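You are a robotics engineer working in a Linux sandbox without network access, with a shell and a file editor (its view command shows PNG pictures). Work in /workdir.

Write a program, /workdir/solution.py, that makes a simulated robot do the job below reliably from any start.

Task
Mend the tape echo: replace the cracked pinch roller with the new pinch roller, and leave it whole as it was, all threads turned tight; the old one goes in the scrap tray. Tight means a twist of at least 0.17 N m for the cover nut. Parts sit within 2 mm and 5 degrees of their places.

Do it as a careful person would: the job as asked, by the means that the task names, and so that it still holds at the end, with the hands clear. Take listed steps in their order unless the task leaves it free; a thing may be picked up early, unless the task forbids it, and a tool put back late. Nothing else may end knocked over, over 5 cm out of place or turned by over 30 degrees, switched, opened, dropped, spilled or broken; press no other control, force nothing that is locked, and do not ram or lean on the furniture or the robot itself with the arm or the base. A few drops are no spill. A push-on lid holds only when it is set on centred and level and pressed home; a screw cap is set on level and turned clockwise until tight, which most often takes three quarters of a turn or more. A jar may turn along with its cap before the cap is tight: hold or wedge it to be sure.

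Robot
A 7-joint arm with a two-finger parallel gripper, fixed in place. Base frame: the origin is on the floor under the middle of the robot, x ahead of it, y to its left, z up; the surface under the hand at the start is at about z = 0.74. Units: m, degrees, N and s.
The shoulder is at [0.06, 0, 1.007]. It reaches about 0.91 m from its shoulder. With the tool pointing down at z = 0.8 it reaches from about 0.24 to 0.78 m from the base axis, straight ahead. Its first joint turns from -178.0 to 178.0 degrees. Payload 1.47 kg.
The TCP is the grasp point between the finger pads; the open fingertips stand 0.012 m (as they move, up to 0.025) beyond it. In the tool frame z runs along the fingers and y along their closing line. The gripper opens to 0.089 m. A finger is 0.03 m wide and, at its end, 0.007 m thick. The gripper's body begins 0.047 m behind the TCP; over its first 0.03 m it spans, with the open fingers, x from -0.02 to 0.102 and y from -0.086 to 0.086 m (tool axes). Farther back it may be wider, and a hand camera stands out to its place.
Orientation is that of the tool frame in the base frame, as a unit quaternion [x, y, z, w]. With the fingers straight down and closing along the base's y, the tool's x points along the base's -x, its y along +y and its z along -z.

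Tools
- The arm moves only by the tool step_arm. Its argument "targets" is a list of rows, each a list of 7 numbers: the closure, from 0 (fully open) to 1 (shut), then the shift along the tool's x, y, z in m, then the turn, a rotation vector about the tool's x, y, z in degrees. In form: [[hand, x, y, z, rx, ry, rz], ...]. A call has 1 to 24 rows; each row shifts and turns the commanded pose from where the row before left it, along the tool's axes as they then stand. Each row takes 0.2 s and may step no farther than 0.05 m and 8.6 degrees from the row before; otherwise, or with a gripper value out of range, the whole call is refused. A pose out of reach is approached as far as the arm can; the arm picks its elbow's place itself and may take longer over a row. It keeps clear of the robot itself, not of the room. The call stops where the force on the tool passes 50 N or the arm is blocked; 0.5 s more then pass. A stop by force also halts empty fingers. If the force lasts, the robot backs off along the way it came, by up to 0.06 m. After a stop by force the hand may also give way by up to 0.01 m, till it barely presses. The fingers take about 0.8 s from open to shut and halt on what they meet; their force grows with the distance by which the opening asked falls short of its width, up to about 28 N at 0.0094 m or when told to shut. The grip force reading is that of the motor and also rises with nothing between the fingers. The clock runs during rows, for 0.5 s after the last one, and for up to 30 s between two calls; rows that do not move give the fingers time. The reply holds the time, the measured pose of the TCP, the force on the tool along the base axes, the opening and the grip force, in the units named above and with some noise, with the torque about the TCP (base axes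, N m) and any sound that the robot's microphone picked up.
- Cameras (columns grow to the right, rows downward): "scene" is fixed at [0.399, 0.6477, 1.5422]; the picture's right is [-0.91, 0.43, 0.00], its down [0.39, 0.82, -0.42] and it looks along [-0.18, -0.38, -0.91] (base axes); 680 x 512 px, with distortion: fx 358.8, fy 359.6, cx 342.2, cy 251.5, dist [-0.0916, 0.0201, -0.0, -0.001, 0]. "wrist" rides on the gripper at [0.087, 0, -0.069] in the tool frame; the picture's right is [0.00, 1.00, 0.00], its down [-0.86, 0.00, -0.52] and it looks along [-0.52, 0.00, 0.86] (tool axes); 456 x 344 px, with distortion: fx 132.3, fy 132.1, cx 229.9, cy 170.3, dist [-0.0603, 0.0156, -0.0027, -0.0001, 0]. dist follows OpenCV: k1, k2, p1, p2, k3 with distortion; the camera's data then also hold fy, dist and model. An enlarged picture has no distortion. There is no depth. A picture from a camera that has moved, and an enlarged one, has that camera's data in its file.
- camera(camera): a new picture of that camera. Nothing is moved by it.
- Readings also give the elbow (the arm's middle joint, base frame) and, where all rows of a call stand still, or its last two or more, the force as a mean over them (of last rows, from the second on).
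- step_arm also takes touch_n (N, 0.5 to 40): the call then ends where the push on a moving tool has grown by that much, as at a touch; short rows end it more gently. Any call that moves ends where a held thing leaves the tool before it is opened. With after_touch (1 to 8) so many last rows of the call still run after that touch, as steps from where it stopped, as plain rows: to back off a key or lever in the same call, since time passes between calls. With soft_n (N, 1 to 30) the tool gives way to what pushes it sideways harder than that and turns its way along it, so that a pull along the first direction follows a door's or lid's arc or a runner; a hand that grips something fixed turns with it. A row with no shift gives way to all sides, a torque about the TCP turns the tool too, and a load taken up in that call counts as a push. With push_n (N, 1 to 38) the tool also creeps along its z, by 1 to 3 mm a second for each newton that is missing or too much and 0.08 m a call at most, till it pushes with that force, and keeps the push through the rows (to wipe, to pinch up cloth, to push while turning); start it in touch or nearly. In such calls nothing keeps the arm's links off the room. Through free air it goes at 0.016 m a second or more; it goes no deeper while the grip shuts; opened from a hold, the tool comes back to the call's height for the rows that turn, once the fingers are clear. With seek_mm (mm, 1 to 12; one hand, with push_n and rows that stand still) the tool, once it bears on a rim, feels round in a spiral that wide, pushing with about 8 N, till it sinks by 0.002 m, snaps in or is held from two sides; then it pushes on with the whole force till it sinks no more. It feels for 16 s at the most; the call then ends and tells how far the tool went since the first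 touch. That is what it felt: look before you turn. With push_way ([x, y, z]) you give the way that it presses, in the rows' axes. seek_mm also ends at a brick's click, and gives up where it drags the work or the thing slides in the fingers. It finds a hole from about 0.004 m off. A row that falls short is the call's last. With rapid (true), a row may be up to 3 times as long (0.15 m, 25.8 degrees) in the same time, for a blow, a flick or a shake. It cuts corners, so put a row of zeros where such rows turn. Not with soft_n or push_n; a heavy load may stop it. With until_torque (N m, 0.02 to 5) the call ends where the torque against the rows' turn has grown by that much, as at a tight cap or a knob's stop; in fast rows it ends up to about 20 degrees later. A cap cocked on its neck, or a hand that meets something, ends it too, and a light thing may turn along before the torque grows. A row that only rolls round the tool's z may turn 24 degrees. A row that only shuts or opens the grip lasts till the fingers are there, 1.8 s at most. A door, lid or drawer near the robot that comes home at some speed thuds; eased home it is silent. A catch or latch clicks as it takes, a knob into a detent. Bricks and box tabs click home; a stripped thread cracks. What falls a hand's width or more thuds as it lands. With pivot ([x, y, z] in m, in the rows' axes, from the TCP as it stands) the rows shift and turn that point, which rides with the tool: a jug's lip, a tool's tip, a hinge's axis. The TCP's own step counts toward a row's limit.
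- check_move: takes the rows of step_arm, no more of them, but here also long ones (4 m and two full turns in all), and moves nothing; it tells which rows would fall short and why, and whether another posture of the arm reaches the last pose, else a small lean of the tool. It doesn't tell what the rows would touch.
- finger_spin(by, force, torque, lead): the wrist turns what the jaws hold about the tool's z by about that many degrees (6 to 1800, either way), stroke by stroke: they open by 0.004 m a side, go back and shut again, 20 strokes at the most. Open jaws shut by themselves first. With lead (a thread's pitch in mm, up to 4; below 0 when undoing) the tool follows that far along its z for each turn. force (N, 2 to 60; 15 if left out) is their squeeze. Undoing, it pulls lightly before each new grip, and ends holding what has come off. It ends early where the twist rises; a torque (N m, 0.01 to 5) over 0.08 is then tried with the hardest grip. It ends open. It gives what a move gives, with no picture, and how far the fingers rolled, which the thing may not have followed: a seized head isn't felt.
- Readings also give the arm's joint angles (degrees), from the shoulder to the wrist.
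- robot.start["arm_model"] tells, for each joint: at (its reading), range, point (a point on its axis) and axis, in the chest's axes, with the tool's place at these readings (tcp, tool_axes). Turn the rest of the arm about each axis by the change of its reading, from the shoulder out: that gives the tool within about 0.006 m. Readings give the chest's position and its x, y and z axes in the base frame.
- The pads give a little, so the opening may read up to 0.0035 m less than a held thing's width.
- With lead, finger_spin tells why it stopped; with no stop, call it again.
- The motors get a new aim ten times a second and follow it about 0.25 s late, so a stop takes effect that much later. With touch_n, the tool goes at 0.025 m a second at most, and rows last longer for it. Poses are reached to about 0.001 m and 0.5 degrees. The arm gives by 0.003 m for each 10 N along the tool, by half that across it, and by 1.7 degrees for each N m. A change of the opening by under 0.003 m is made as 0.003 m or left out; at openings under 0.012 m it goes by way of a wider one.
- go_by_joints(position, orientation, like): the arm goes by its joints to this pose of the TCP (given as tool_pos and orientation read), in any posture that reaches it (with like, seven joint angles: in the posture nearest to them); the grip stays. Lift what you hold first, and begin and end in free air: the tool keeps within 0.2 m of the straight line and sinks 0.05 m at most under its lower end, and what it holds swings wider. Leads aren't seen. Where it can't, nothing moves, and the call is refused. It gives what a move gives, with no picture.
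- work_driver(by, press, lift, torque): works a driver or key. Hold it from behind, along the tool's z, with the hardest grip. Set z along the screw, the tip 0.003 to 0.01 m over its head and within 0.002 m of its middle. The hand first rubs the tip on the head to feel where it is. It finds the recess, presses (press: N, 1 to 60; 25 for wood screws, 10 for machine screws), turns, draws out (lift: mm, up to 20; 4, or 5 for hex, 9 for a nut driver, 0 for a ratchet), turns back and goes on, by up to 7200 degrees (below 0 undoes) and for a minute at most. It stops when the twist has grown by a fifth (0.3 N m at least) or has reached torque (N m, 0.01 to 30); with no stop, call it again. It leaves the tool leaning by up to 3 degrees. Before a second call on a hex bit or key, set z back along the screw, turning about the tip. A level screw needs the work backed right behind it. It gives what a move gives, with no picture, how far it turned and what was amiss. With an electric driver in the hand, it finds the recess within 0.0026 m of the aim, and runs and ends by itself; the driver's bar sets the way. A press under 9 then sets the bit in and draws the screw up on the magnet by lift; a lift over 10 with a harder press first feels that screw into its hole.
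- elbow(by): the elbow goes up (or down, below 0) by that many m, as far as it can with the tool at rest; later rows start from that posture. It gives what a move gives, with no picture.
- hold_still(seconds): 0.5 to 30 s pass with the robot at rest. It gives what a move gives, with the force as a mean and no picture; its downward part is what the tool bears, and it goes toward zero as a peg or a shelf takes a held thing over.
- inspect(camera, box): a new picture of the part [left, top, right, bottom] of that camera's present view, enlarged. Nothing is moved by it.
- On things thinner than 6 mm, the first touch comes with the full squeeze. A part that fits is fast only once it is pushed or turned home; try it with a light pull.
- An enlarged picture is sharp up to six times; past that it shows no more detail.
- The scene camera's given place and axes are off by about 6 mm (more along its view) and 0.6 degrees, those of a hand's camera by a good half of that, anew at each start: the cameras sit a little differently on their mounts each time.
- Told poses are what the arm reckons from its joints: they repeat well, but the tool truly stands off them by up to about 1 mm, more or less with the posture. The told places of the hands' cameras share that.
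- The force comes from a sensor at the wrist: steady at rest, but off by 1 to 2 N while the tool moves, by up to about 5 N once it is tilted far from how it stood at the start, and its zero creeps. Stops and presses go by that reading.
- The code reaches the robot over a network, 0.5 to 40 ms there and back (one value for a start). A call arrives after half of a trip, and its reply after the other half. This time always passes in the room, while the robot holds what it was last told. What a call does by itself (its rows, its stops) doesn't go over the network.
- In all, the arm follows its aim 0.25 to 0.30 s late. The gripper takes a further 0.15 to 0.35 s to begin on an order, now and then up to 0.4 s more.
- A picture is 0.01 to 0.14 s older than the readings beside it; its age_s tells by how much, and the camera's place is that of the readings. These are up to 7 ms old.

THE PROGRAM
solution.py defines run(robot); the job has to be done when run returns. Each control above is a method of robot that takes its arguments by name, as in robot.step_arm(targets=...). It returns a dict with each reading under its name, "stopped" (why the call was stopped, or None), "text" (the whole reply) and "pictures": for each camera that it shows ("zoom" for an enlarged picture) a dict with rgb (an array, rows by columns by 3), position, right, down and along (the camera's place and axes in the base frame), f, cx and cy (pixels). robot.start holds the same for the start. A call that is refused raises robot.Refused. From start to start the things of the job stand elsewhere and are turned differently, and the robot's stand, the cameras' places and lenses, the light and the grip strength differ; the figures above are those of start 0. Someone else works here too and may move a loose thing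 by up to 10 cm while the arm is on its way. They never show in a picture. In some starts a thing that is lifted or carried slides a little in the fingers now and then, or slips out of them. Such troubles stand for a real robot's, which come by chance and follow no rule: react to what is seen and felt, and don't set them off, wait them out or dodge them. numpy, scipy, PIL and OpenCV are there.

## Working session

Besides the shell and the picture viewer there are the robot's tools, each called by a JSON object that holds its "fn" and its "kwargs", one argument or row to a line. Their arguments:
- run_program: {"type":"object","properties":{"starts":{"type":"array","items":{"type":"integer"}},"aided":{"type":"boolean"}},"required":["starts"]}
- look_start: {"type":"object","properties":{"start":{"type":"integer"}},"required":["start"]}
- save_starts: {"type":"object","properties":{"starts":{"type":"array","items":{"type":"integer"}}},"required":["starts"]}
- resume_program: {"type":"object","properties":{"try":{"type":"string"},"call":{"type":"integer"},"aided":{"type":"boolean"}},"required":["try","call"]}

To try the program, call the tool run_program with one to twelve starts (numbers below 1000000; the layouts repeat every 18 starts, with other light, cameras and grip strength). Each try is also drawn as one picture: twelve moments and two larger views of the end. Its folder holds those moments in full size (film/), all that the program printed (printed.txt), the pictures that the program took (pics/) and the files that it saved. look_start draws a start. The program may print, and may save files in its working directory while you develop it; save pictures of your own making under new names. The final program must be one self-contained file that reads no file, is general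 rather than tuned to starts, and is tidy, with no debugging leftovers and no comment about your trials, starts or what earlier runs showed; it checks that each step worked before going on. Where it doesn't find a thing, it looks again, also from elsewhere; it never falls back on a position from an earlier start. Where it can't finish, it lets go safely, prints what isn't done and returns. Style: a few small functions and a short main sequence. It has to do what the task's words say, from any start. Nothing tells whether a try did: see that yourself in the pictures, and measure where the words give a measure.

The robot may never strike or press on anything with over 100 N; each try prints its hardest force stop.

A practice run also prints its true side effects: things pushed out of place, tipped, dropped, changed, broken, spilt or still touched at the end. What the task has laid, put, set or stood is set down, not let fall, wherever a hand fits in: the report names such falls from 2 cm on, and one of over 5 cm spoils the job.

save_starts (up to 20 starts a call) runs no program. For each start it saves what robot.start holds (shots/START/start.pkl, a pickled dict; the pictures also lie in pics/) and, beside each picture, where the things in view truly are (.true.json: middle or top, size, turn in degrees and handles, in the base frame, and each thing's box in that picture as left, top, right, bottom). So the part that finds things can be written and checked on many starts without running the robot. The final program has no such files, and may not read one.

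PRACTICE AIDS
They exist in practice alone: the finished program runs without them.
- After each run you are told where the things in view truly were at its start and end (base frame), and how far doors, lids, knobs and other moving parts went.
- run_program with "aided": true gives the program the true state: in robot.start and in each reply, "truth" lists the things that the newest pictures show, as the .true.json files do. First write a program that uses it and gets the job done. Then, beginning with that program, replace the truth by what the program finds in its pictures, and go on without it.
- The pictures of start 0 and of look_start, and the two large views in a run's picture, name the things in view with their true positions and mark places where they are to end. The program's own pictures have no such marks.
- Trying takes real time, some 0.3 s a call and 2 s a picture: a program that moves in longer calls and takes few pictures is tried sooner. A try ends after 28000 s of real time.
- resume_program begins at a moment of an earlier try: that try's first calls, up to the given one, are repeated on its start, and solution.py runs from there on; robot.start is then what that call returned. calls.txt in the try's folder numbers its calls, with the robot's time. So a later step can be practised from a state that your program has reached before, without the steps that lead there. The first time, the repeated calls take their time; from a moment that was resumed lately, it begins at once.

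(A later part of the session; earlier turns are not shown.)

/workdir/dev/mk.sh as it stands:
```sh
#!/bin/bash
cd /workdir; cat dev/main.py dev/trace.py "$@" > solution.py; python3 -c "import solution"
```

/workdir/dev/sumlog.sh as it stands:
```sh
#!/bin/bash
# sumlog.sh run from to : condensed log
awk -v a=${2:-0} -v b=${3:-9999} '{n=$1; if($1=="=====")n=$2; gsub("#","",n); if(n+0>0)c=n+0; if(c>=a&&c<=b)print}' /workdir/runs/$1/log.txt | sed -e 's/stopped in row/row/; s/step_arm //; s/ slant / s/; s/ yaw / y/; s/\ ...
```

{"fn": "run_program", "kwargs": {
  "starts": [2000,2001,2002,2003,2004,2005,2006,2007,2008,2009,2010,2011]
}}

```text
start 2000: the program ran to its end; ended at 776 s after 340 calls; force stops 0; side effects: none; picture: runs/048_start2000/film.png
truly, at the start (base frame, m): tape echo middle [0.641, -0.106, 0.8], turned -123.0 degrees; new pinch roller middle [0.783, 0.246, 0.747], turned 127.0 degrees; head cover middle [0.611, -0.087, 0.827], turned -123.0 degrees; cover nut middle [0.611, -0.087, 0.855], turned -123.0 degrees; scrap tray top [0.714, 0.141, 0.744], turned -146.0 degrees; tape echo time knob middle [0.566, -0.057, 0.778], turned to 135.0 degrees (shut 0.0, open 270.0); tape echo repeat knob middle [0.543, -0.093, 0.778], turned to 135.0 degrees (shut 0.0, open 270.0); tape echo mix knob middle [0.52, -0.128, 0.778], turned to 135.0 degrees (shut 0.0, open 270.0); scrap tray middle [0.714, 0.141, 0.753], turned -146.0 degrees
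truly, at the end (base frame, m): tape echo middle [0.641, -0.106, 0.8], turned -123.0 degrees; head cover middle [0.611, -0.086, 0.827], turned -123.0 degrees; cover nut middle [0.611, -0.087, 0.855], turned 50.0 degrees; cracked pinch roller middle [0.712, 0.141, 0.751], turned -120.0 degrees; scrap tray top [0.714, 0.141, 0.744], turned -146.0 degrees; scrap tray middle [0.714, 0.141, 0.753], turned -146.0 degrees; tape echo leaflet middle [0.953, 0.033, 0.873], turned -93.0 degrees; tape echo time knob middle [0.565, -0.057, 0.778], turned to 135.0 degrees (shut 0.0, open 270.0); tape echo repeat knob middle [0.543, -0.093, 0.778], turned to 135.0 degrees (shut 0.0, open 270.0); tape echo mix knob middle [0.52, -0.128, 0.778], turned to 135.0 degrees (shut 0.0, open 270.0)
truly, parts that move: tape echo time knob turns from 0 (shut) to 270 (open) degrees: 135 at the start, 135 to 135 on the way, 135 at the end; tape echo repeat knob turns from 0 (shut) to 270 (open) degrees: 135 at the start, 135 to 135 on the way, 135 at the end; tape echo mix knob turns from 0 (shut) to 270 (open) degrees: 135 at the start, 135 to 135 on the way, 135 at the end; blue card box left front ear turns from 90 (shut) to 0 (open) degrees: -0 at the start, -0 to -0 on the way, -0 at the end; blue card box left side turns from 90 (shut) to 0 (open) degrees: 0 at the start, 0 to 0 on the way, 0 at the end; blue card box left back ear turns from 90 (shut) to 0 (open) degrees: 0 at the start, 0 to 0 on the way, 0 at the end; blue card box front wall turns from 90 (shut) to 0 (open) degrees: -0 at the start, -0 to -0 on the way, -0 at the end; blue card box wall top turns from 90 (shut) to 0 (open) degrees: -0 at the start, -0 to -0 on the way, -0 at the end
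The tape echo is mended.

start 2001: the program ran to its end; ended at 756 s after 310 calls; force stops 0; side effects: none; picture: runs/048_start2001/film.png
truly, at the start (base frame, m): tape echo middle [0.575, 0.094, 0.8], turned -44.0 degrees; new pinch roller middle [0.465, 0.337, 0.747], turned 75.0 degrees; head cover middle [0.551, 0.069, 0.827], turned -44.0 degrees; cover nut middle [0.551, 0.069, 0.855], turned -44.0 degrees; scrap tray top [0.651, 0.334, 0.744], turned 14.0 degrees; tape echo time knob middle [0.513, 0.03, 0.778], turned to 135.0 degrees (shut 0.0, open 270.0); tape echo repeat knob middle [0.544, 0.0, 0.778], turned to 135.0 degrees (shut 0.0, open 270.0); tape echo mix knob middle [0.574, -0.029, 0.778], turned to 135.0 degrees (shut 0.0, open 270.0); badge tin middle [0.47, -0.165, 0.749], turned -78.0 degrees; memory stick pack middle [0.57, -0.165, 0.748], turned -6.0 degrees; blue card box left front ear middle [0.482, -0.251, 0.741], turned to -0.0 degrees (shut 90.0, open 0.0); cased cassette middle [0.7, -0.178, 0.775], turned 0.0 degrees; blue card box left side middle [0.583, -0.251, 0.741], turned to 0.0 degrees (shut 90.0, open 0.0)
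truly, at the end (base frame, m): tape echo middle [0.575, 0.094, 0.8], turned -44.0 degrees; head cover middle [0.55, 0.068, 0.827], turned -44.0 degrees; cover nut middle [0.551, 0.069, 0.855], turned -68.0 degrees; cracked pinch roller middle [0.652, 0.334, 0.751], turned 1.0 degrees; scrap tray top [0.651, 0.334, 0.744], turned 14.0 degrees; scrap tray middle [0.651, 0.334, 0.753], turned 14.0 degrees; tape echo leaflet middle [0.847, 0.224, 0.873], turned -93.0 degrees; tape echo time knob middle [0.513, 0.03, 0.778], turned to 135.0 degrees (shut 0.0, open 270.0); tape echo repeat knob middle [0.544, 0.0, 0.778], turned to 135.0 degrees (shut 0.0, open 270.0); tape echo mix knob middle [0.574, -0.029, 0.778], turned to 135.0 degrees (shut 0.0, open 270.0)
truly, parts that move: tape echo time knob turns from 0 (shut) to 270 (open) degrees: 135 at the start, 135 to 135 on the way, 135 at the end; tape echo repeat knob turns from 0 (shut) to 270 (open) degrees: 135 at the start, 135 to 135 on the way, 135 at the end; tape echo mix knob turns from 0 (shut) to 270 (open) degrees: 135 at the start, 135 to 135 on the way, 135 at the end; blue card box left front ear turns from 90 (shut) to 0 (open) degrees: -0 at the start, -0 to -0 on the way, -0 at the end; blue card box left side turns from 90 (shut) to 0 (open) degrees: 0 at the start, 0 to 0 on the way, 0 at the end; blue card box left back ear turns from 90 (shut) to 0 (open) degrees: 0 at the start, 0 to 0 on the way, 0 at the end; blue card box left lid wing turns from 90 (shut) to 0 (open) degrees: 0 at the start, 0 to 0 on the way, 0 at the end; blue card box back wall turns from 90 (shut) to 0 (open) degrees: -0 at the start, -0 to -0 on the way, -0 at the end
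The tape echo is mended.

start 2002: the program ran to its end; ended at 741 s after 318 calls; force stops 0; side effects: none; picture: runs/048_start2002/film.png
truly, at the start (base frame, m): tape echo middle [0.39, 0.454, 0.8], turned -49.0 degrees; new pinch roller middle [0.481, 0.541, 0.747], turned -48.0 degrees; head cover middle [0.364, 0.43, 0.827], turned -49.0 degrees; cover nut middle [0.364, 0.43, 0.855], turned -49.0 degrees; scrap tray top [0.211, 0.602, 0.744], turned -96.0 degrees; tape echo time knob middle [0.323, 0.395, 0.778], turned to 135.0 degrees (shut 0.0, open 270.0); tape echo repeat knob middle [0.35, 0.363, 0.778], turned to 135.0 degrees (shut 0.0, open 270.0); tape echo mix knob middle [0.378, 0.331, 0.778], turned to 135.0 degrees (shut 0.0, open 270.0); scrap tray middle [0.211, 0.602, 0.753], turned -96.0 degrees
truly, at the end (base frame, m): tape echo middle [0.39, 0.454, 0.8], turned -49.0 degrees; head cover middle [0.363, 0.43, 0.827], turned -49.0 degrees; cover nut middle [0.364, 0.43, 0.855], turned 103.0 degrees; cracked pinch roller middle [0.21, 0.601, 0.751], turned 61.0 degrees; scrap tray top [0.212, 0.602, 0.744], turned -96.0 degrees; scrap tray middle [0.212, 0.602, 0.753], turned -96.0 degrees
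truly, parts that move: tape echo time knob turns from 0 (shut) to 270 (open) degrees: 135 at the start, 135 to 135 on the way, 135 at the end; tape echo repeat knob turns from 0 (shut) to 270 (open) degrees: 135 at the start, 135 to 135 on the way, 135 at the end; tape echo mix knob turns from 0 (shut) to 270 (open) degrees: 135 at the start, 135 to 135 on the way, 135 at the end; blue card box left side turns from 90 (shut) to 0 (open) degrees: 0 at the start, 0 to 0 on the way, 0 at the end; blue card box left front ear turns from 90 (shut) to 0 (open) degrees: -0 at the start, -0 to -0 on the way, -0 at the end; blue card box left back ear turns from 90 (shut) to 0 (open) degrees: 0 at the start, 0 to 0 on the way, 0 at the end; blue card box left lid wing turns from 90 (shut) to 0 (open) degrees: 0 at the start, 0 to 0 on the way, 0 at the end; blue card box front wall turns from 90 (shut) to 0 (open) degrees: -0 at the start, -0 to -0 on the way, -0 at the end
Setback: something is in the hand's way
The tape echo is mended.

start 2003: the program ran to its end; ended at 789 s after 314 calls; force stops 0; side effects: none; picture: runs/048_start2003/film.png
truly, at the start (base frame, m): tape echo middle [0.492, 0.457, 0.8], turned -39.0 degrees; new pinch roller middle [0.189, 0.599, 0.747], turned -23.0 degrees; head cover middle [0.47, 0.43, 0.827], turned -39.0 degrees; cover nut middle [0.47, 0.43, 0.855], turned -39.0 degrees; scrap tray top [0.349, 0.655, 0.744], turned -1.0 degrees; tape echo mix knob middle [0.501, 0.335, 0.778], turned to 135.0 degrees (shut 0.0, open 270.0); tape echo repeat knob middle [0.469, 0.361, 0.778], turned to 135.0 degrees (shut 0.0, open 270.0); badge tin middle [0.52, 0.216, 0.749], turned -33.0 degrees; tape echo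 time knob middle [0.436, 0.387, 0.778], turned to 135.0 degrees (shut 0.0, open 270.0)
truly, at the end (base frame, m): tape echo middle [0.492, 0.457, 0.8], turned -39.0 degrees; head cover middle [0.469, 0.43, 0.827], turned -39.0 degrees; cover nut middle [0.469, 0.429, 0.855], turned -105.0 degrees; cracked pinch roller middle [0.349, 0.655, 0.751], turned 0.0 degrees; scrap tray top [0.35, 0.655, 0.744], turned -1.0 degrees; scrap tray middle [0.35, 0.655, 0.753], turned -1.0 degrees; tape echo leaflet middle [0.575, 0.738, 0.873], turned -50.0 degrees; tape echo time knob middle [0.436, 0.387, 0.778], turned to 135.0 degrees (shut 0.0, open 270.0); tape echo repeat knob middle [0.468, 0.361, 0.778], turned to 135.0 degrees (shut 0.0, open 270.0); tape echo mix knob middle [0.501, 0.335, 0.778], turned to 135.0 degrees (shut 0.0, open 270.0)
truly, parts that move: tape echo mix knob turns from 0 (shut) to 270 (open) degrees: 135 at the start, 135 to 135 on the way, 135 at the end; tape echo repeat knob turns from 0 (shut) to 270 (open) degrees: 135 at the start, 135 to 135 on the way, 135 at the end; tape echo time knob turns from 0 (shut) to 270 (open) degrees: 135 at the start, 135 to 135 on the way, 135 at the end; blue card box left side turns from 90 (shut) to 0 (open) degrees: 0 at the start, 0 to 0 on the way, 0 at the end; blue card box left front ear turns from 90 (shut) to 0 (open) degrees: -0 at the start, -0 to -0 on the way, -0 at the end; blue card box left back ear turns from 90 (shut) to 0 (open) degrees: 0 at the start, 0 to 0 on the way, 0 at the end; blue card box front wall turns from 90 (shut) to 0 (open) degrees: -0 at the start, -0 to -0 on the way, -0 at the end; blue card box left lid wing turns from 90 (shut) to 0 (open) degrees: 0 at the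 start, 0 to 0 on the way, 0 at the end
The tape echo is mended.

start 2004: the program ran to its end; ended at 751 s after 304 calls; force stops 0; side effects: none; picture: runs/048_start2004/film.png
truly, at the start (base frame, m): tape echo middle [0.477, 0.328, 0.8], turned -60.0 degrees; new pinch roller middle [0.3, 0.414, 0.747], turned -93.0 degrees; head cover middle [0.446, 0.31, 0.827], turned -60.0 degrees; cover nut middle [0.446, 0.31, 0.855], turned -60.0 degrees; scrap tray top [0.189, 0.442, 0.744], turned 108.0 degrees; tape echo repeat knob middle [0.421, 0.247, 0.778], turned to 135.0 degrees (shut 0.0, open 270.0); tape echo time knob middle [0.4, 0.283, 0.778], turned to 135.0 degrees (shut 0.0, open 270.0); tape echo mix knob middle [0.442, 0.21, 0.778], turned to 135.0 degrees (shut 0.0, open 270.0); badge tin middle [0.555, 0.11, 0.749], turned -33.0 degrees; memory stick pack middle [0.626, 0.18, 0.748], turned 39.0 degrees
truly, at the end (base frame, m): tape echo middle [0.477, 0.327, 0.8], turned -60.0 degrees; head cover middle [0.446, 0.31, 0.827], turned -60.0 degrees; cover nut middle [0.446, 0.31, 0.855], turned -144.0 degrees; cracked pinch roller middle [0.189, 0.444, 0.751], turned -30.0 degrees; scrap tray top [0.189, 0.442, 0.744], turned 108.0 degrees; scrap tray middle [0.189, 0.442, 0.753], turned 108.0 degrees; tape echo time knob middle [0.4, 0.283, 0.778], turned to 135.0 degrees (shut 0.0, open 270.0); tape echo repeat knob middle [0.421, 0.246, 0.778], turned to 135.0 degrees (shut 0.0, open 270.0); tape echo mix knob middle [0.442, 0.21, 0.778], turned to 135.0 degrees (shut 0.0, open 270.0); tape echo leaflet middle [0.526, 0.661, 0.873], turned -34.0 degrees
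truly, parts that move: tape echo repeat knob turns from 0 (shut) to 270 (open) degrees: 135 at the start, 135 to 135 on the way, 135 at the end; tape echo time knob turns from 0 (shut) to 270 (open) degrees: 135 at the start, 135 to 135 on the way, 135 at the end; tape echo mix knob turns from 0 (shut) to 270 (open) degrees: 135 at the start, 135 to 135 on the way, 135 at the end; blue card box left front ear turns from 90 (shut) to 0 (open) degrees: -0 at the start, -0 to -0 on the way, -0 at the end; blue card box left side turns from 90 (shut) to 0 (open) degrees: 0 at the start, 0 to 0 on the way, 0 at the end; blue card box left back ear turns from 90 (shut) to 0 (open) degrees: 0 at the start, 0 to 0 on the way, 0 at the end; blue card box front wall turns from 90 (shut) to 0 (open) degrees: -0 at the start, -0 to -0 on the way, -0 at the end; blue card box left lid wing turns from 90 (shut) to 0 (open) degrees: 0 at the start, 0 to 0 on the way, 0 at the end
The tape echo is mended.

start 2005: the program ran to its end; ended at 818 s after 350 calls; force stops 0; side effects: none; picture: runs/048_start2005/film.png
truly, at the start (base frame, m): tape echo middle [0.588, -0.016, 0.8], turned -93.0 degrees; new pinch roller middle [0.544, 0.167, 0.747], turned 36.0 degrees; head cover middle [0.552, -0.014, 0.827], turned -93.0 degrees; cover nut middle [0.552, -0.014, 0.855], turned -93.0 degrees; scrap tray top [0.71, 0.205, 0.744], turned -90.0 degrees; tape echo mix knob middle [0.495, -0.096, 0.778], turned to 135.0 degrees (shut 0.0, open 270.0); tape echo repeat knob middle [0.497, -0.054, 0.778], turned to 135.0 degrees (shut 0.0, open 270.0); tape echo time knob middle [0.498, -0.012, 0.778], turned to 135.0 degrees (shut 0.0, open 270.0);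 badge tin middle [0.52, -0.315, 0.749], turned -78.0 degrees; blue card box left front ear middle [0.532, -0.401, 0.741], turned to -0.0 degrees (shut 90.0, open 0.0); memory stick pack middle [0.62, -0.315, 0.748], turned -6.0 degrees
truly, at the end (base frame, m): tape echo middle [0.588, -0.016, 0.8], turned -93.0 degrees; head cover middle [0.552, -0.014, 0.827], turned -93.0 degrees; cover nut middle [0.552, -0.014, 0.855], turned -168.0 degrees; cracked pinch roller middle [0.71, 0.204, 0.751], turned -1.0 degrees; scrap tray top [0.71, 0.205, 0.744], turned -90.0 degrees; scrap tray middle [0.71, 0.205, 0.753], turned -90.0 degrees; tape echo leaflet middle [0.94, 0.086, 0.873], turned -88.0 degrees; tape echo time knob middle [0.498, -0.012, 0.778], turned to 135.0 degrees (shut 0.0, open 270.0); tape echo repeat knob middle [0.496, -0.054, 0.778], turned to 135.0 degrees (shut 0.0, open 270.0); tape echo mix knob middle [0.494, -0.096, 0.778], turned to 135.0 degrees (shut 0.0, open 270.0)
truly, parts that move: tape echo mix knob turns from 0 (shut) to 270 (open) degrees: 135 at the start, 135 to 135 on the way, 135 at the end; tape echo repeat knob turns from 0 (shut) to 270 (open) degrees: 135 at the start, 135 to 135 on the way, 135 at the end; tape echo time knob turns from 0 (shut) to 270 (open) degrees: 135 at the start, 135 to 135 on the way, 135 at the end; blue card box left front ear turns from 90 (shut) to 0 (open) degrees: -0 at the start, -0 to -0 on the way, -0 at the end; blue card box left side turns from 90 (shut) to 0 (open) degrees: 0 at the start, 0 to 0 on the way, 0 at the end; blue card box left back ear turns from 90 (shut) to 0 (open) degrees: 0 at the start, 0 to 0 on the way, 0 at the end
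Setback: the new roller does not lie as it did
The tape echo is mended.

start 2006: the program ran to its end; ended at 854 s after 362 calls; force stops 0; side effects: none; picture: runs/048_start2006/film.png
truly, at the start (base frame, m): tape echo middle [0.592, 0.024, 0.8], turned -91.0 degrees; new pinch roller middle [0.821, 0.042, 0.747], turned 98.0 degrees; head cover middle [0.556, 0.024, 0.827], turned -91.0 degrees; cover nut middle [0.556, 0.024, 0.855], turned -91.0 degrees; scrap tray top [0.666, 0.229, 0.744], turned 95.0 degrees; tape echo time knob middle [0.502, 0.025, 0.778], turned to 135.0 degrees (shut 0.0, open 270.0); tape echo repeat knob middle [0.502, -0.017, 0.778], turned to 135.0 degrees (shut 0.0, open 270.0); tape echo mix knob middle [0.502, -0.059, 0.778], turned to 135.0 degrees (shut 0.0, open 270.0); scrap tray middle [0.666, 0.229, 0.753], turned 95.0 degrees; badge tin middle [0.52, -0.315, 0.749], turned -78.0 degrees
truly, at the end (base frame, m): tape echo middle [0.592, 0.024, 0.8], turned -91.0 degrees; head cover middle [0.557, 0.024, 0.827], turned -91.0 degrees; cover nut middle [0.556, 0.025, 0.855], turned -6.0 degrees; cracked pinch roller middle [0.666, 0.229, 0.751], turned -60.0 degrees; scrap tray top [0.666, 0.229, 0.744], turned 95.0 degrees; scrap tray middle [0.666, 0.229, 0.753], turned 95.0 degrees; tape echo time knob middle [0.502, 0.025, 0.778], turned to 135.0 degrees (shut 0.0, open 270.0); tape echo repeat knob middle [0.502, -0.017, 0.778], turned to 135.0 degrees (shut 0.0, open 270.0); tape echo mix knob middle [0.501, -0.059, 0.778], turned to 135.0 degrees (shut 0.0, open 270.0); tape echo leaflet middle [0.976, -0.039, 0.873], turned -84.0 degrees
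truly, parts that move: tape echo time knob turns from 0 (shut) to 270 (open) degrees: 135 at the start, 135 to 135 on the way, 135 at the end; tape echo repeat knob turns from 0 (shut) to 270 (open) degrees: 135 at the start, 135 to 135 on the way, 135 at the end; tape echo mix knob turns from 0 (shut) to 270 (open) degrees: 135 at the start, 135 to 135 on the way, 135 at the end; blue card box left side turns from 90 (shut) to 0 (open) degrees: 0 at the start, 0 to 0 on the way, 0 at the end; blue card box left front ear turns from 90 (shut) to 0 (open) degrees: -0 at the start, -0 to -0 on the way, -0 at the end; blue card box left back ear turns from 90 (shut) to 0 (open) degrees: 0 at the start, 0 to 0 on the way, 0 at the end; blue card box front wall turns from 90 (shut) to 0 (open) degrees: -0 at the start, -0 to -0 on the way, -0 at the end; blue card box wall top turns from 90 (shut) to 0 (open) degrees: -0 at the start, -0 to -0 on the way, -0 at the end
The tape echo is mended.

start 2007: the program ran to its end; ended at 756 s after 310 calls; force stops 0; side effects: none; picture: runs/048_start2007/film.png
truly, at the start (base frame, m): tape echo middle [0.568, -0.074, 0.8], turned -69.0 degrees; new pinch roller middle [0.336, 0.076, 0.747], turned 115.0 degrees; head cover middle [0.535, -0.086, 0.827], turned -69.0 degrees; cover nut middle [0.535, -0.086, 0.855], turned -69.0 degrees; scrap tray top [0.458, 0.166, 0.744], turned 24.0 degrees; scrap tray middle [0.458, 0.166, 0.753], turned 24.0 degrees; tape echo time knob middle [0.484, -0.105, 0.778], turned to 135.0 degrees (shut 0.0, open 270.0)
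truly, at the end (base frame, m): tape echo middle [0.568, -0.074, 0.8], turned -69.0 degrees; head cover middle [0.535, -0.086, 0.827], turned -69.0 degrees; cover nut middle [0.535, -0.086, 0.855], turned -85.0 degrees; cracked pinch roller middle [0.458, 0.166, 0.751], turned -120.0 degrees; scrap tray top [0.458, 0.166, 0.744], turned 24.0 degrees; scrap tray middle [0.458, 0.166, 0.753], turned 24.0 degrees; tape echo time knob middle [0.484, -0.105, 0.778], turned to 135.0 degrees (shut 0.0, open 270.0); tape echo repeat knob middle [0.499, -0.145, 0.778], turned to 135.0 degrees (shut 0.0, open 270.0); tape echo mix knob middle [0.514, -0.184, 0.778], turned to 135.0 degrees (shut 0.0, open 270.0); tape echo leaflet middle [0.836, 0.039, 0.873], turned -88.0 degrees
truly, parts that move: tape echo time knob turns from 0 (shut) to 270 (open) degrees: 135 at the start, 135 to 135 on the way, 135 at the end; tape echo repeat knob turns from 0 (shut) to 270 (open) degrees: 135 at the start, 135 to 135 on the way, 135 at the end; tape echo mix knob turns from 0 (shut) to 270 (open) degrees: 135 at the start, 135 to 135 on the way, 135 at the end; blue card box left back ear turns from 90 (shut) to 0 (open) degrees: 0 at the start, 0 to 0 on the way, 0 at the end; blue card box left lid wing turns from 90 (shut) to 0 (open) degrees: 0 at the start, 0 to 0 on the way, 0 at the end; blue card box left side turns from 90 (shut) to 0 (open) degrees: 0 at the start, 0 to 0 on the way, 0 at the end; blue card box left front ear turns from 90 (shut) to 0 (open) degrees: -0 at the start, -0 to -0 on the way, -0 at the end
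The tape echo is mended.

start 2008: the program ran to its end; ended at 774 s after 305 calls; force stops 0; side effects: none; picture: runs/048_start2008/film.png
truly, at the start (base frame, m): tape echo middle [0.454, 0.449, 0.8], turned -33.0 degrees; new pinch roller middle [0.169, 0.584, 0.747], turned -104.0 degrees; head cover middle [0.435, 0.42, 0.827], turned -33.0 degrees; cover nut middle [0.435, 0.42, 0.855], turned -33.0 degrees; scrap tray top [0.276, 0.635, 0.744], turned -26.0 degrees; tape echo mix knob middle [0.477, 0.329, 0.778], turned to 135.0 degrees (shut 0.0, open 270.0); tape echo repeat knob middle [0.442, 0.351, 0.778], turned to 135.0 degrees (shut 0.0, open 270.0); badge tin middle [0.52, 0.145, 0.749], turned -33.0 degrees; tape echo time knob middle [0.406, 0.374, 0.778], turned to 135.0 degrees (shut 0.0, open 270.0); memory stick pack middle [0.59, 0.216, 0.748], turned 39.0 degrees; blue card box left front ear middle [0.589, 0.092, 0.741], turned to -0.0 degrees (shut 90.0, open 0.0); cased cassette middle [0.692, 0.298, 0.775], turned 45.0 degrees; blue card box left side middle [0.661, 0.164, 0.741], turned to 0.0 degrees (shut 90.0, open 0.0)
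truly, at the end (base frame, m): tape echo middle [0.454, 0.449, 0.8], turned -33.0 degrees; head cover middle [0.436, 0.418, 0.827], turned -33.0 degrees; cover nut middle [0.435, 0.42, 0.855], turned 108.0 degrees; cracked pinch roller middle [0.275, 0.634, 0.751], turned -15.0 degrees; scrap tray top [0.276, 0.635, 0.744], turned -26.0 degrees; scrap tray middle [0.276, 0.635, 0.753], turned -26.0 degrees; tape echo leaflet middle [0.499, 0.771, 0.873], turned -47.0 degrees; tape echo time knob middle [0.406, 0.374, 0.778], turned to 135.0 degrees (shut 0.0, open 270.0)
truly, parts that move: tape echo mix knob turns from 0 (shut) to 270 (open) degrees: 135 at the start, 135 to 135 on the way, 135 at the end; tape echo repeat knob turns from 0 (shut) to 270 (open) degrees: 135 at the start, 135 to 135 on the way, 135 at the end; tape echo time knob turns from 0 (shut) to 270 (open) degrees: 135 at the start, 135 to 135 on the way, 135 at the end; blue card box left front ear turns from 90 (shut) to 0 (open) degrees: -0 at the start, -0 to -0 on the way, -0 at the end; blue card box left side turns from 90 (shut) to 0 (open) degrees: 0 at the start, 0 to 0 on the way, 0 at the end; blue card box left back ear turns from 90 (shut) to 0 (open) degrees: 0 at the start, 0 to 0 on the way, 0 at the end; blue card box left lid wing turns from 90 (shut) to 0 (open) degrees: 0 at the start, 0 to 0 on the way, 0 at the end
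The tape echo is mended.

start 2009: the program ran to its end; ended at 796 s after 338 calls; force stops 0; side effects: none; picture: runs/048_start2009/film.png
truly, at the start (base frame, m): tape echo middle [0.485, 0.074, 0.8], turned -142.0 degrees; new pinch roller middle [0.475, 0.263, 0.747], turned 79.0 degrees; head cover middle [0.463, 0.102, 0.827], turned -142.0 degrees; cover nut middle [0.463, 0.102, 0.855], turned -142.0 degrees; scrap tray top [0.56, 0.305, 0.744], turned -90.0 degrees; tape echo mix knob middle [0.364, 0.092, 0.778], turned to 135.0 degrees (shut 0.0, open 270.0); tape echo repeat knob middle [0.397, 0.118, 0.778], turned to 135.0 degrees (shut 0.0, open 270.0); tape echo time knob middle [0.43, 0.144, 0.778], turned to 135.0 degrees (shut 0.0, open 270.0)
truly, at the end (base frame, m): tape echo middle [0.485, 0.074, 0.8], turned -142.0 degrees; head cover middle [0.463, 0.102, 0.827], turned -142.0 degrees; cover nut middle [0.463, 0.102, 0.855], turned -13.0 degrees; cracked pinch roller middle [0.563, 0.305, 0.751], turned -59.0 degrees; scrap tray top [0.56, 0.305, 0.744], turned -90.0 degrees; scrap tray middle [0.56, 0.305, 0.753], turned -90.0 degrees; tape echo time knob middle [0.43, 0.144, 0.778], turned to 135.0 degrees (shut 0.0, open 270.0); tape echo repeat knob middle [0.397, 0.118, 0.778], turned to 135.0 degrees (shut 0.0, open 270.0); tape echo leaflet middle [0.794, 0.119, 0.873], turned -99.0 degrees; tape echo mix knob middle [0.364, 0.092, 0.778], turned to 135.0 degrees (shut 0.0, open 270.0)
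truly, parts that move: tape echo mix knob turns from 0 (shut) to 270 (open) degrees: 135 at the start, 135 to 135 on the way, 135 at the end; tape echo repeat knob turns from 0 (shut) to 270 (open) degrees: 135 at the start, 135 to 135 on the way, 135 at the end; tape echo time knob turns from 0 (shut) to 270 (open) degrees: 135 at the start, 135 to 135 on the way, 135 at the end; blue card box left side turns from 90 (shut) to 0 (open) degrees: 0 at the start, 0 to 0 on the way, 0 at the end; blue card box left back ear turns from 90 (shut) to 0 (open) degrees: 0 at the start, 0 to 0 on the way, 0 at the end; blue card box left front ear turns from 90 (shut) to 0 (open) degrees: -0 at the start, -0 to -0 on the way, -0 at the end; blue card box left lid wing turns from 90 (shut) to 0 (open) degrees: 0 at the start, 0 to 0 on the way, 0 at the end; blue card box back wall turns from 90 (shut) to 0 (open) degrees: -0 at the start, -0 to -0 on the way, -0 at the end
Setback: the head cover has left the fingers
The tape echo is mended.

start 2010: the program ran to its end; ended at 772 s after 309 calls; force stops 0; side effects: none; picture: runs/048_start2010/film.png
truly, at the start (base frame, m): tape echo middle [0.449, 0.346, 0.8], turned -3.0 degrees; new pinch roller middle [0.327, 0.624, 0.747], turned -36.0 degrees; head cover middle [0.447, 0.311, 0.827], turned -3.0 degrees; cover nut middle [0.447, 0.311, 0.855], turned -3.0 degrees; scrap tray top [0.127, 0.57, 0.744], turned 131.0 degrees; badge tin middle [0.52, 0.145, 0.749], turned -33.0 degrees; tape echo time knob middle [0.444, 0.257, 0.778], turned to 135.0 degrees (shut 0.0, open 270.0); blue card box left front ear middle [0.589, 0.092, 0.741], turned to -0.0 degrees (shut 90.0, open 0.0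); tape echo repeat knob middle [0.486, 0.255, 0.778], turned to 135.0 degrees (shut 0.0, open 270.0); tape echo mix knob middle [0.528, 0.253, 0.778], turned to 135.0 degrees (shut 0.0, open 270.0); blue card box inner wall middle [0.638, -0.026, 0.741], turned to 0.0 degrees (shut 90.0, open 0.0); blue card box wall top middle [0.656, -0.008, 0.741], turned to -0.0 degrees (shut 90.0, open 0.0); memory stick pack middle [0.59, 0.216, 0.748], turned 39.0 degrees; blue card box front wall middle [0.675, 0.01, 0.741], turned to -0.0 degrees (shut 90.0, open 0.0)
truly, at the end (base frame, m): tape echo middle [0.449, 0.346, 0.8], turned -3.0 degrees; head cover middle [0.446, 0.31, 0.827], turned -3.0 degrees; cover nut middle [0.447, 0.311, 0.855], turned -50.0 degrees; cracked pinch roller middle [0.127, 0.57, 0.751], turned -30.0 degrees; scrap tray top [0.127, 0.57, 0.744], turned 131.0 degrees; scrap tray middle [0.127, 0.57, 0.753], turned 131.0 degrees; tape echo leaflet middle [0.55, 0.626, 0.873], turned -48.0 degrees
truly, parts that move: tape echo time knob turns from 0 (shut) to 270 (open) degrees: 135 at the start, 135 to 135 on the way, 135 at the end; blue card box left front ear turns from 90 (shut) to 0 (open) degrees: -0 at the start, -0 to -0 on the way, -0 at the end; tape echo repeat knob turns from 0 (shut) to 270 (open) degrees: 135 at the start, 135 to 135 on the way, 135 at the end; tape echo mix knob turns from 0 (shut) to 270 (open) degrees: 135 at the start, 135 to 135 on the way, 135 at the end; blue card box inner wall turns from 90 (shut) to 0 (open) degrees: 0 at the start, 0 to 0 on the way, 0 at the end; blue card box wall top turns from 90 (shut) to 0 (open) degrees: -0 at the start, -0 to -0 on the way, -0 at the end; blue card box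 front wall turns from 90 (shut) to 0 (open) degrees: -0 at the start, -0 to -0 on the way, -0 at the end; blue card box left side turns from 90 (shut) to 0 (open) degrees: 0 at the start, 0 to 0 on the way, 0 at the end
The tape echo is mended.

start 2011: the program ran to its end; ended at 765 s after 308 calls; force stops 0; side effects: none; picture: runs/048_start2011/film.png
truly, at the start (base frame, m): tape echo middle [0.447, 0.119, 0.8], turned -97.0 degrees; new pinch roller middle [0.513, 0.474, 0.747], turned 156.0 degrees; head cover middle [0.412, 0.123, 0.827], turned -97.0 degrees; cover nut middle [0.412, 0.123, 0.855], turned -97.0 degrees; scrap tray top [0.35, 0.387, 0.744], turned -141.0 degrees; scrap tray middle [0.35, 0.387, 0.753], turned -141.0 degrees; tape echo time knob middle [0.359, 0.13, 0.778], turned to 135.0 degrees (shut 0.0, open 270.0); tape echo repeat knob middle [0.353, 0.089, 0.778], turned to 135.0 degrees (shut 0.0, open 270.0); tape echo leaflet middle [0.708, 0.27, 0.873], turned -93.0 degrees; tape echo mix knob middle [0.348, 0.047, 0.778], turned to 135.0 degrees (shut 0.0, open 270.0)
truly, at the end (base frame, m): tape echo middle [0.447, 0.119, 0.8], turned -97.0 degrees; head cover middle [0.411, 0.123, 0.827], turned -97.0 degrees; cover nut middle [0.412, 0.123, 0.855], turned -136.0 degrees; cracked pinch roller middle [0.35, 0.386, 0.751], turned 15.0 degrees; scrap tray top [0.35, 0.387, 0.744], turned -141.0 degrees; scrap tray middle [0.35, 0.387, 0.753], turned -141.0 degrees; tape echo time knob middle [0.358, 0.13, 0.778], turned to 135.0 degrees (shut 0.0, open 270.0); tape echo repeat knob middle [0.353, 0.088, 0.778], turned to 135.0 degrees (shut 0.0, open 270.0); tape echo mix knob middle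 [0.348, 0.047, 0.778], turned to 135.0 degrees (shut 0.0, open 270.0); tape echo leaflet middle [0.708, 0.27, 0.873], turned -93.0 degrees
truly, parts that move: tape echo time knob turns from 0 (shut) to 270 (open) degrees: 135 at the start, 135 to 135 on the way, 135 at the end; tape echo repeat knob turns from 0 (shut) to 270 (open) degrees: 135 at the start, 135 to 135 on the way, 135 at the end; tape echo mix knob turns from 0 (shut) to 270 (open) degrees: 135 at the start, 135 to 135 on the way, 135 at the end; blue card box left front ear turns from 90 (shut) to 0 (open) degrees: -0 at the start, -0 to -0 on the way, -0 at the end; blue card box left side turns from 90 (shut) to 0 (open) degrees: 0 at the start, 0 to 0 on the way, 0 at the end; blue card box left back ear turns from 90 (shut) to 0 (open) degrees: 0 at the start, 0 to 0 on the way, 0 at the end; blue card box front wall turns from 90 (shut) to 0 (open) degrees: -0 at the start, -0 to -0 on the way, -0 at the end
The tape echo is mended.
```

```bash
cd /workdir; dev/mk.sh; grep -c . runs/048_start2002/calls.txt; grep -v "step_arm$\|inspect$\|check_move$" runs/048_start2002/calls.txt | cut -c1-140 | head -40
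```

```text
318
3 4.9 s go_by_joints
75 161.5 s finger_spin
76 235.8 s finger_spin
77 266.6 s finger_spin
303 615.1 s finger_spin
304 675.8 s finger_spin
305 710.8 s finger_spin
306 722.7 s finger_spin
```

View /workdir/runs/048_start2002/film.png

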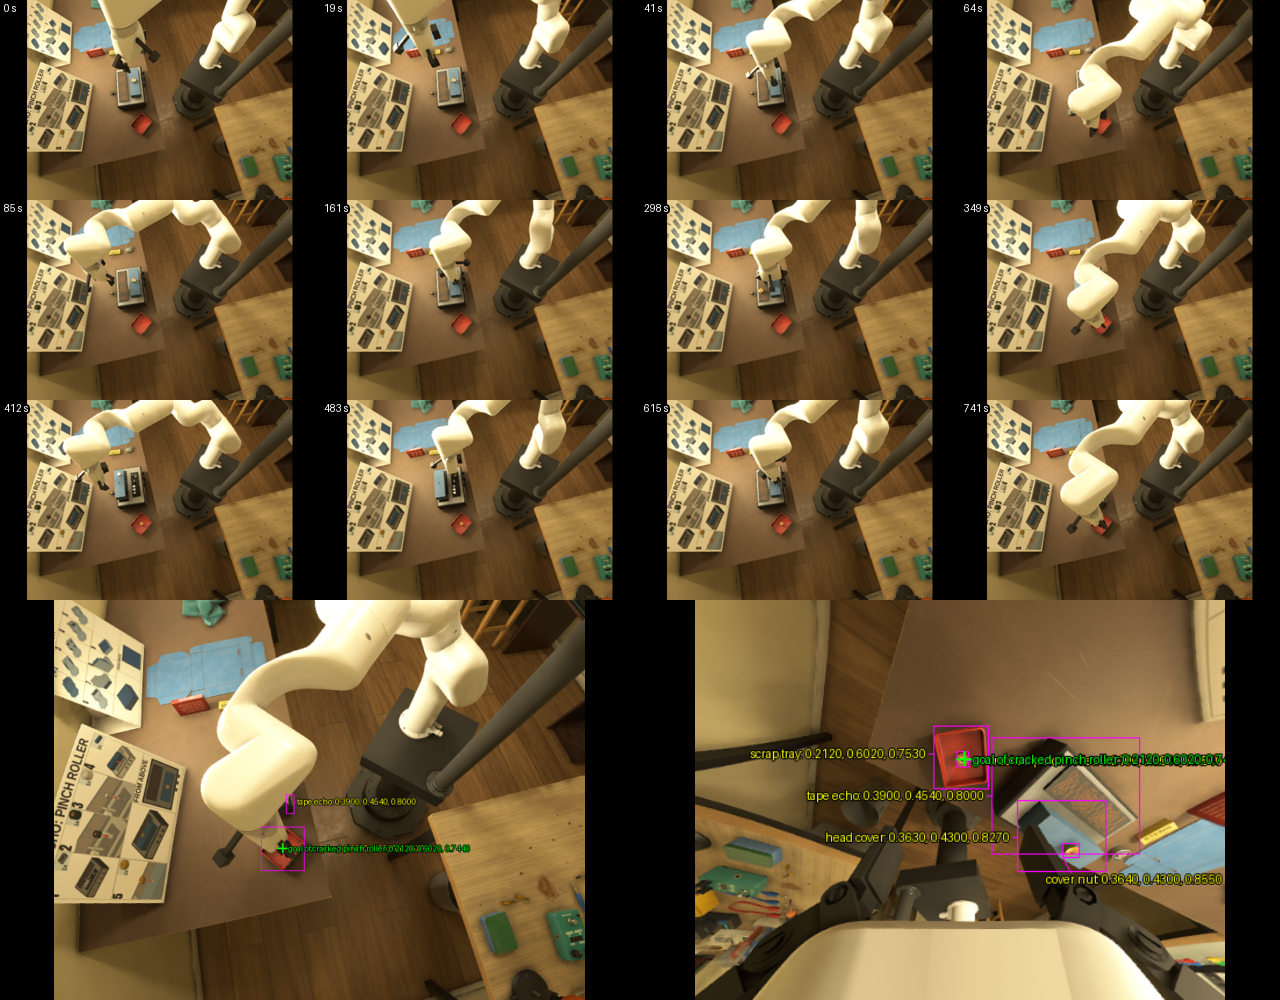

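{"fn": "run_program", "kwargs": {
  "starts": [2002,2005],
  "aided": true
}}

```text
start 2002: the program ran to its end; ended at 798 s after 360 calls; force stops 0; side effects: none; picture: runs/049_start2002/film.png
truly, at the start (base frame, m): tape echo middle [0.39, 0.454, 0.8], turned -49.0 degrees; new pinch roller middle [0.481, 0.541, 0.747], turned -48.0 degrees; head cover middle [0.364, 0.43, 0.827], turned -49.0 degrees; cover nut middle [0.364, 0.43, 0.855], turned -49.0 degrees; scrap tray top [0.211, 0.602, 0.744], turned -96.0 degrees; tape echo time knob middle [0.323, 0.395, 0.778], turned to 135.0 degrees (shut 0.0, open 270.0); tape echo repeat knob middle [0.35, 0.363, 0.778], turned to 135.0 degrees (shut 0.0, open 270.0); tape echo mix knob middle [0.378, 0.331, 0.778], turned to 135.0 degrees (shut 0.0, open 270.0); scrap tray middle [0.211, 0.602, 0.753], turned -96.0 degrees
truly, at the end (base frame, m): tape echo middle [0.39, 0.453, 0.8], turned -49.0 degrees; head cover middle [0.363, 0.43, 0.827], turned -49.0 degrees; cover nut middle [0.364, 0.43, 0.855], turned 102.0 degrees; cracked pinch roller middle [0.212, 0.602, 0.751], turned -90.0 degrees; scrap tray top [0.211, 0.602, 0.744], turned -96.0 degrees; scrap tray middle [0.211, 0.602, 0.753], turned -96.0 degrees; tape echo leaflet middle [0.605, 0.786, 0.873], turned -58.0 degrees
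truly, parts that move: tape echo time knob turns from 0 (shut) to 270 (open) degrees: 135 at the start, 135 to 135 on the way, 135 at the end; tape echo repeat knob turns from 0 (shut) to 270 (open) degrees: 135 at the start, 135 to 135 on the way, 135 at the end; tape echo mix knob turns from 0 (shut) to 270 (open) degrees: 135 at the start, 135 to 135 on the way, 135 at the end; blue card box left side turns from 90 (shut) to 0 (open) degrees: 0 at the start, 0 to 0 on the way, 0 at the end; blue card box left front ear turns from 90 (shut) to 0 (open) degrees: -0 at the start, -0 to -0 on the way, -0 at the end; blue card box left back ear turns from 90 (shut) to 0 (open) degrees: 0 at the start, 0 to 0 on the way, 0 at the end; blue card box left lid wing turns from 90 (shut) to 0 (open) degrees: 0 at the start, 0 to 0 on the way, 0 at the end; blue card box front wall turns from 90 (shut) to 0 (open) degrees: -0 at the start, -0 to -0 on the way, -0 at the end
[184] Setback: something is in the hand's way
[200] Setback: something is in the hand's way
[360] The tape echo is mended.

start 2005: the program ran to its end; ended at 792 s after 317 calls; force stops 0; side effects: none; picture: runs/049_start2005/film.png
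truly, at the start (base frame, m): tape echo middle [0.588, -0.016, 0.8], turned -93.0 degrees; new pinch roller middle [0.544, 0.167, 0.747], turned 36.0 degrees; head cover middle [0.552, -0.014, 0.827], turned -93.0 degrees; cover nut middle [0.552, -0.014, 0.855], turned -93.0 degrees; scrap tray top [0.71, 0.205, 0.744], turned -90.0 degrees; tape echo mix knob middle [0.495, -0.096, 0.778], turned to 135.0 degrees (shut 0.0, open 270.0); tape echo repeat knob middle [0.497, -0.054, 0.778], turned to 135.0 degrees (shut 0.0, open 270.0); tape echo time knob middle [0.498, -0.012, 0.778], turned to 135.0 degrees (shut 0.0, open 270.0); badge tin middle [0.52, -0.315, 0.749], turned -78.0 degrees; blue card box left front ear middle [0.532, -0.401, 0.741], turned to -0.0 degrees (shut 90.0, open 0.0); memory stick pack middle [0.62, -0.315, 0.748], turned -6.0 degrees
truly, at the end (base frame, m): tape echo middle [0.587, -0.016, 0.8], turned -93.0 degrees; head cover middle [0.552, -0.015, 0.827], turned -93.0 degrees; cover nut middle [0.552, -0.014, 0.855], turned -153.0 degrees; cracked pinch roller middle [0.71, 0.205, 0.751], turned 0.0 degrees; scrap tray top [0.71, 0.205, 0.744], turned -90.0 degrees; scrap tray middle [0.71, 0.205, 0.753], turned -90.0 degrees; tape echo leaflet middle [0.94, 0.086, 0.873], turned -88.0 degrees; tape echo time knob middle [0.498, -0.012, 0.778], turned to 135.0 degrees (shut 0.0, open 270.0); tape echo repeat knob middle [0.496, -0.054, 0.778], turned to 135.0 degrees (shut 0.0, open 270.0); tape echo mix knob middle [0.494, -0.096, 0.778], turned to 135.0 degrees (shut 0.0, open 270.0)
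truly, parts that move: tape echo mix knob turns from 0 (shut) to 270 (open) degrees: 135 at the start, 135 to 135 on the way, 135 at the end; tape echo repeat knob turns from 0 (shut) to 270 (open) degrees: 135 at the start, 135 to 135 on the way, 135 at the end; tape echo time knob turns from 0 (shut) to 270 (open) degrees: 135 at the start, 135 to 135 on the way, 135 at the end; blue card box left front ear turns from 90 (shut) to 0 (open) degrees: -0 at the start, -0 to -0 on the way, -0 at the end; blue card box left side turns from 90 (shut) to 0 (open) degrees: 0 at the start, 0 to 0 on the way, 0 at the end; blue card box left back ear turns from 90 (shut) to 0 (open) degrees: 0 at the start, 0 to 0 on the way, 0 at the end; blue card box left lid wing turns from 90 (shut) to 0 (open) degrees: 0 at the start, 0 to 0 on the way, 0 at the end; blue card box back wall turns from 90 (shut) to 0 (open) degrees: -0 at the start, -0 to -0 on the way, -0 at the end
[317] The tape echo is mended.
```

```bash
cd /workdir; dev/sumlog.sh 049_start2002 165 245 170 | grep -v "tape echo q" | cut -c1-170; echo; dev/sumlog.sh 049_start2005 165 200 150 | grep -v "tape echo q"; sed -n 168,225p runs/048_start2005/calls.txt | awk '{printf "%s:%s ", $1, substr($4,1,4)}'; ls runs/048_start2005/pics | tr '\n' ' ' | cut -c1-1500
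```

```text
 #168 cracked roller q 0.87 [0.2119 0.602 0.7512] s0 y79.1 err [-0.1 0. 0.2] tilt 0 M 0.58 
 #170 scrap tray q 0.91 [0.2103 0.6015 0.74 ] s0 y84.0 err [-0.7 -0.5 -13. ] tilt 0 M 0.73 
===== 170 put_back new roller t 389.3
 #176 new roller q 0.89 [0.4807 0.5418 0.7472] s0 y77.3 err [-0.3 0.8 0.2] tilt 0 M 0.61 
 178 best_stance new roller at [0.4807 0.5417 0.7471] rel 11 lean 0 x -0.006 [0, 0, 1, 3, 0, 0]
 #182 new roller q 0.88 [0.4804 0.5419 0.7472] s0 y86.5 err [-0.6 0.9 0.2] tilt 0 M 0.66 
 184 {'touch_n': 5} t 406.0 [0.4849, 0.5457, 0.7743] F [0.3, 0.6, 0.4] w 0.0389 gf 0.1 row 5: touch 
## Setback: something is in the hand's way
 #192 new roller q 0.89 [0.4808 0.5421 0.7471] s0 y84.8 err [-0.2 1.1 0.1] tilt 0 M 0.61 
 194 best_stance new roller at [0.4808 0.542 0.7471] rel 11 lean 0 x 0.003 [1, 1, 1, 7, 0, 0]
 #198 new roller q 0.86 [0.4803 0.5422 0.7473] s0 y75.8 err [-0.7 1.2 0.3] tilt 0 M 0.65 
 200 {'touch_n': 5} t 426.3 [0.4781, 0.5402, 0.7746] F [0.1, 0.3, 0.6] w 0.0383 gf 0.1 row 5: touch 
## Setback: something is in the hand's way
 #208 new roller q 0.89 [0.4806 0.5421 0.7472] s0 y179.2 err [-0.4 1.1 0.2] tilt 0 M 0.61 
 210 best_stance new roller at [0.4806 0.5421 0.7471] rel 11 lean 0 x -0.011 [0, 0, 0, 1, 0, 0]
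 #214 new roller q 0.89 [0.4803 0.542 0.7472] s0 y73.4 err [-0.7 1. 0.2] tilt 0 M 0.68 
 #219 new roller q 0.81 [0.4797 0.5417 0.7592] s0 y35.5 err [-1.3 -0.3 0.2] tilt 0 hold [-11.8 -0.2 20.1] tilt 0.5 kept 0.79 slid 0.81
 221 best_stance new roller at [0.532 0.308 0.7471] rel 63 lean 1 x -0.012 [0, 0, 0, 0, 0, 0]
 #223 new roller q 0.89 [0.5321 0.3086 0.7867] s0 y93.6 err [-0.9 1.6 -0.3] tilt 1 hold [-11.7 -0.1 19.9] tilt 0.7 kept 0.88 slid 0.89
 225 {'touch_n': 2.5} t 460.0 [0.5426, 0.3024, 0.7669] F [-0.3, 0.0, 0.6] w 0.0228 gf 27.9 row 12: touch 
 #233 new roller q 0.80 [0.533 0.3073 0.7472] s0 y-169.6 err [-1. 0.3 0.2] tilt 0 M 0.53 
 235 best_stance new roller at [0.533 0.3073 0.7471] rel 62 lean 0 x 0.000 [0, 0, 0, 0, 0, 0]
 #239 new roller q 0.90 [0.5329 0.3078 0.7472] s0 y-8.0 err [-1.1 0.8 0.2] tilt 0 M 0.70 
 #244 new roller q 0.87 [0.533 0.3083 0.7587] s0 y38.8 err [-1. 1.3 0.7] tilt 0 hold [-0.7 -0. 20.7] tilt 0.3 kept 0.87 slid 0.86

 #167 cracked roller q 0.86 [0.7104 0.2048 0.7513] s0 y49.2 err [0.4 -0.2 0.3] tilt 0 M 0.56 
 #169 scrap tray q 0.81 [0.7098 0.2046 0.7403] s0 y90.1 err [-0.2 -0.4 -12.7] tilt 0 M 0.61 
===== 169 put_back new roller t 402.5
 #175 new roller q 0.79 [0.544 0.1668 0.7472] s0 y61.1 err [0. -0.2 0.2] tilt 0 M 0.48 
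 177 best_stance new roller at [0.544 0.1668 0.7472] rel -68 lean 0 x 0.000 [0, 0, 0, 0, 0, 0]
 #181 new roller q 0.82 [0.5444 0.1672 0.7473] s0 y100.7 err [0.4 0.2 0.3] tilt 0 M 0.59 
 #186 new roller q 0.83 [0.5435 0.1668 0.7597] s1 y78.2 err [-0.5 -0.2 0.7] tilt 0 hold [-0.7 -0.2 19.8] tilt 0.8 kept 0.83 slid 0.83
 #189 new roller q 0.78 [0.5428 -0.0634 0.8658] s1 y9.2 err [-0.2 0.6 -0.2] tilt 0 hold [-0.7 -0.3 19.8] tilt 0.9 kept 0.78 slid 0.78
 197 {'touch_n': 2.5} t 439.3 [0.5443, -0.0636, 0.8534] F [2.7, 0.7, -1.7] w 0.0227 gf 28.4 row 10: touch 
 198 {'push_n': 6, 'seek_mm': 3} t 458.1 [0.5443, -0.0634, 0.8428] F [9.9, -6.9, 3.4] w 0.0227 gf 27.4 
 199 {'touch_n': 2.5} t 459.1 [0.5443, -0.0635, 0.8428] F [0.3, 0.0, 1.0] w 0.0227 gf 27.1 row 2: touch 
168:step 169:step 170:insp 171:insp 172:step 173:insp 174:chec 175:chec 176:step 177:step 178:step 179:insp 180:step 181:step 182:step 183:step 184:insp 185:insp 186:step 187:insp 188:step 189:step 190:step 191:step 192:step 193:insp 194:insp 195:insp 196:step 197:insp 198:step 199:insp 200:step 201:insp 202:step 203:insp 204:step 205:insp 206:insp 207:insp 208:insp 209:step 210:insp 211:step 212:insp 213:insp 214:step 215:insp 216:insp 217:chec 218:chec 219:step 220:step 221:step 222:insp 223:step 224:step 225:step 000_scene.json 000_scene.png 000_wrist.json 000_wrist.png 005_zoom.json 005_zoom.png 007_zoom.json 007_zoom.png 010_zoom.json 010_zoom.png 012_zoom.json 012_zoom.png 015_zoom.json 015_zoom.png 017_zoom.json 017_zoom.png 018_zoom.json 018_zoom.png 021_zoom.json 021_zoom.png 023_zoom.json 023_zoom.png 026_zoom.json 026_zoom.png 028_zoom.json 028_zoom.png 031_zoom.json 031_zoom.png 041_zoom.json 041_zoom.png 042_zoom.json 042_zoom.png 044_zoom.json 044_zoom.png 046_zoom.json 046_zoom.png 047_zoom.json 047_zoom.png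 050_zoom.json 050_zoom.png 051_zoom.json 051_zoom.png 053_zoom.json 053_zoom.png 054_zoom.json 054_zoom.png 055_zoom.json 055_zoom.png 056_zoom.json 056_zoom.png 057_zoom.json 057_zoom.png 058_zoom.json 058_zoom.png 059_zoom.json 059_zoom.png 060_zoom.json 060_zoom.png 062_zoom.json 062_zoom.png 063_zoom.json 063_zoom.png 064_zoom.json 064_zoom.png 066_zoom.json 066_zoom.png 067_zoom.json 067_zoom.png 070_zoom.json 070_zoom.png 071_zoom.json 071_zoom.png 074_zoom.json 074_zoom.png 075_zoom.json 075_zoom.png 076_zoom.json 076_zoom.png 083_zoom.json 083_zoom.png 094_zoom.json 094_zoom.png 098_zoom.json 098_zoom.png 104_zoom.json 104_zoom.png 107_zoom.json 107_zoom.png 108_zoom.json 108_zoom.png 109_zoom.json 109_zoom.png 115_zoom.json 115_zoom.png 121_zoom.json 121_zoom.png 125_zoom.json 125_zoom.png 130_zoom.json 130_zoom.png 134_zoom.json 134_zoom.png 135_zoom.json 135_zoom.png 136_zoom.json 136_zoom.png 142_zoom.json 142_zoom.png 147_zoom.json 147_zoom.png 152_zoom.js
```

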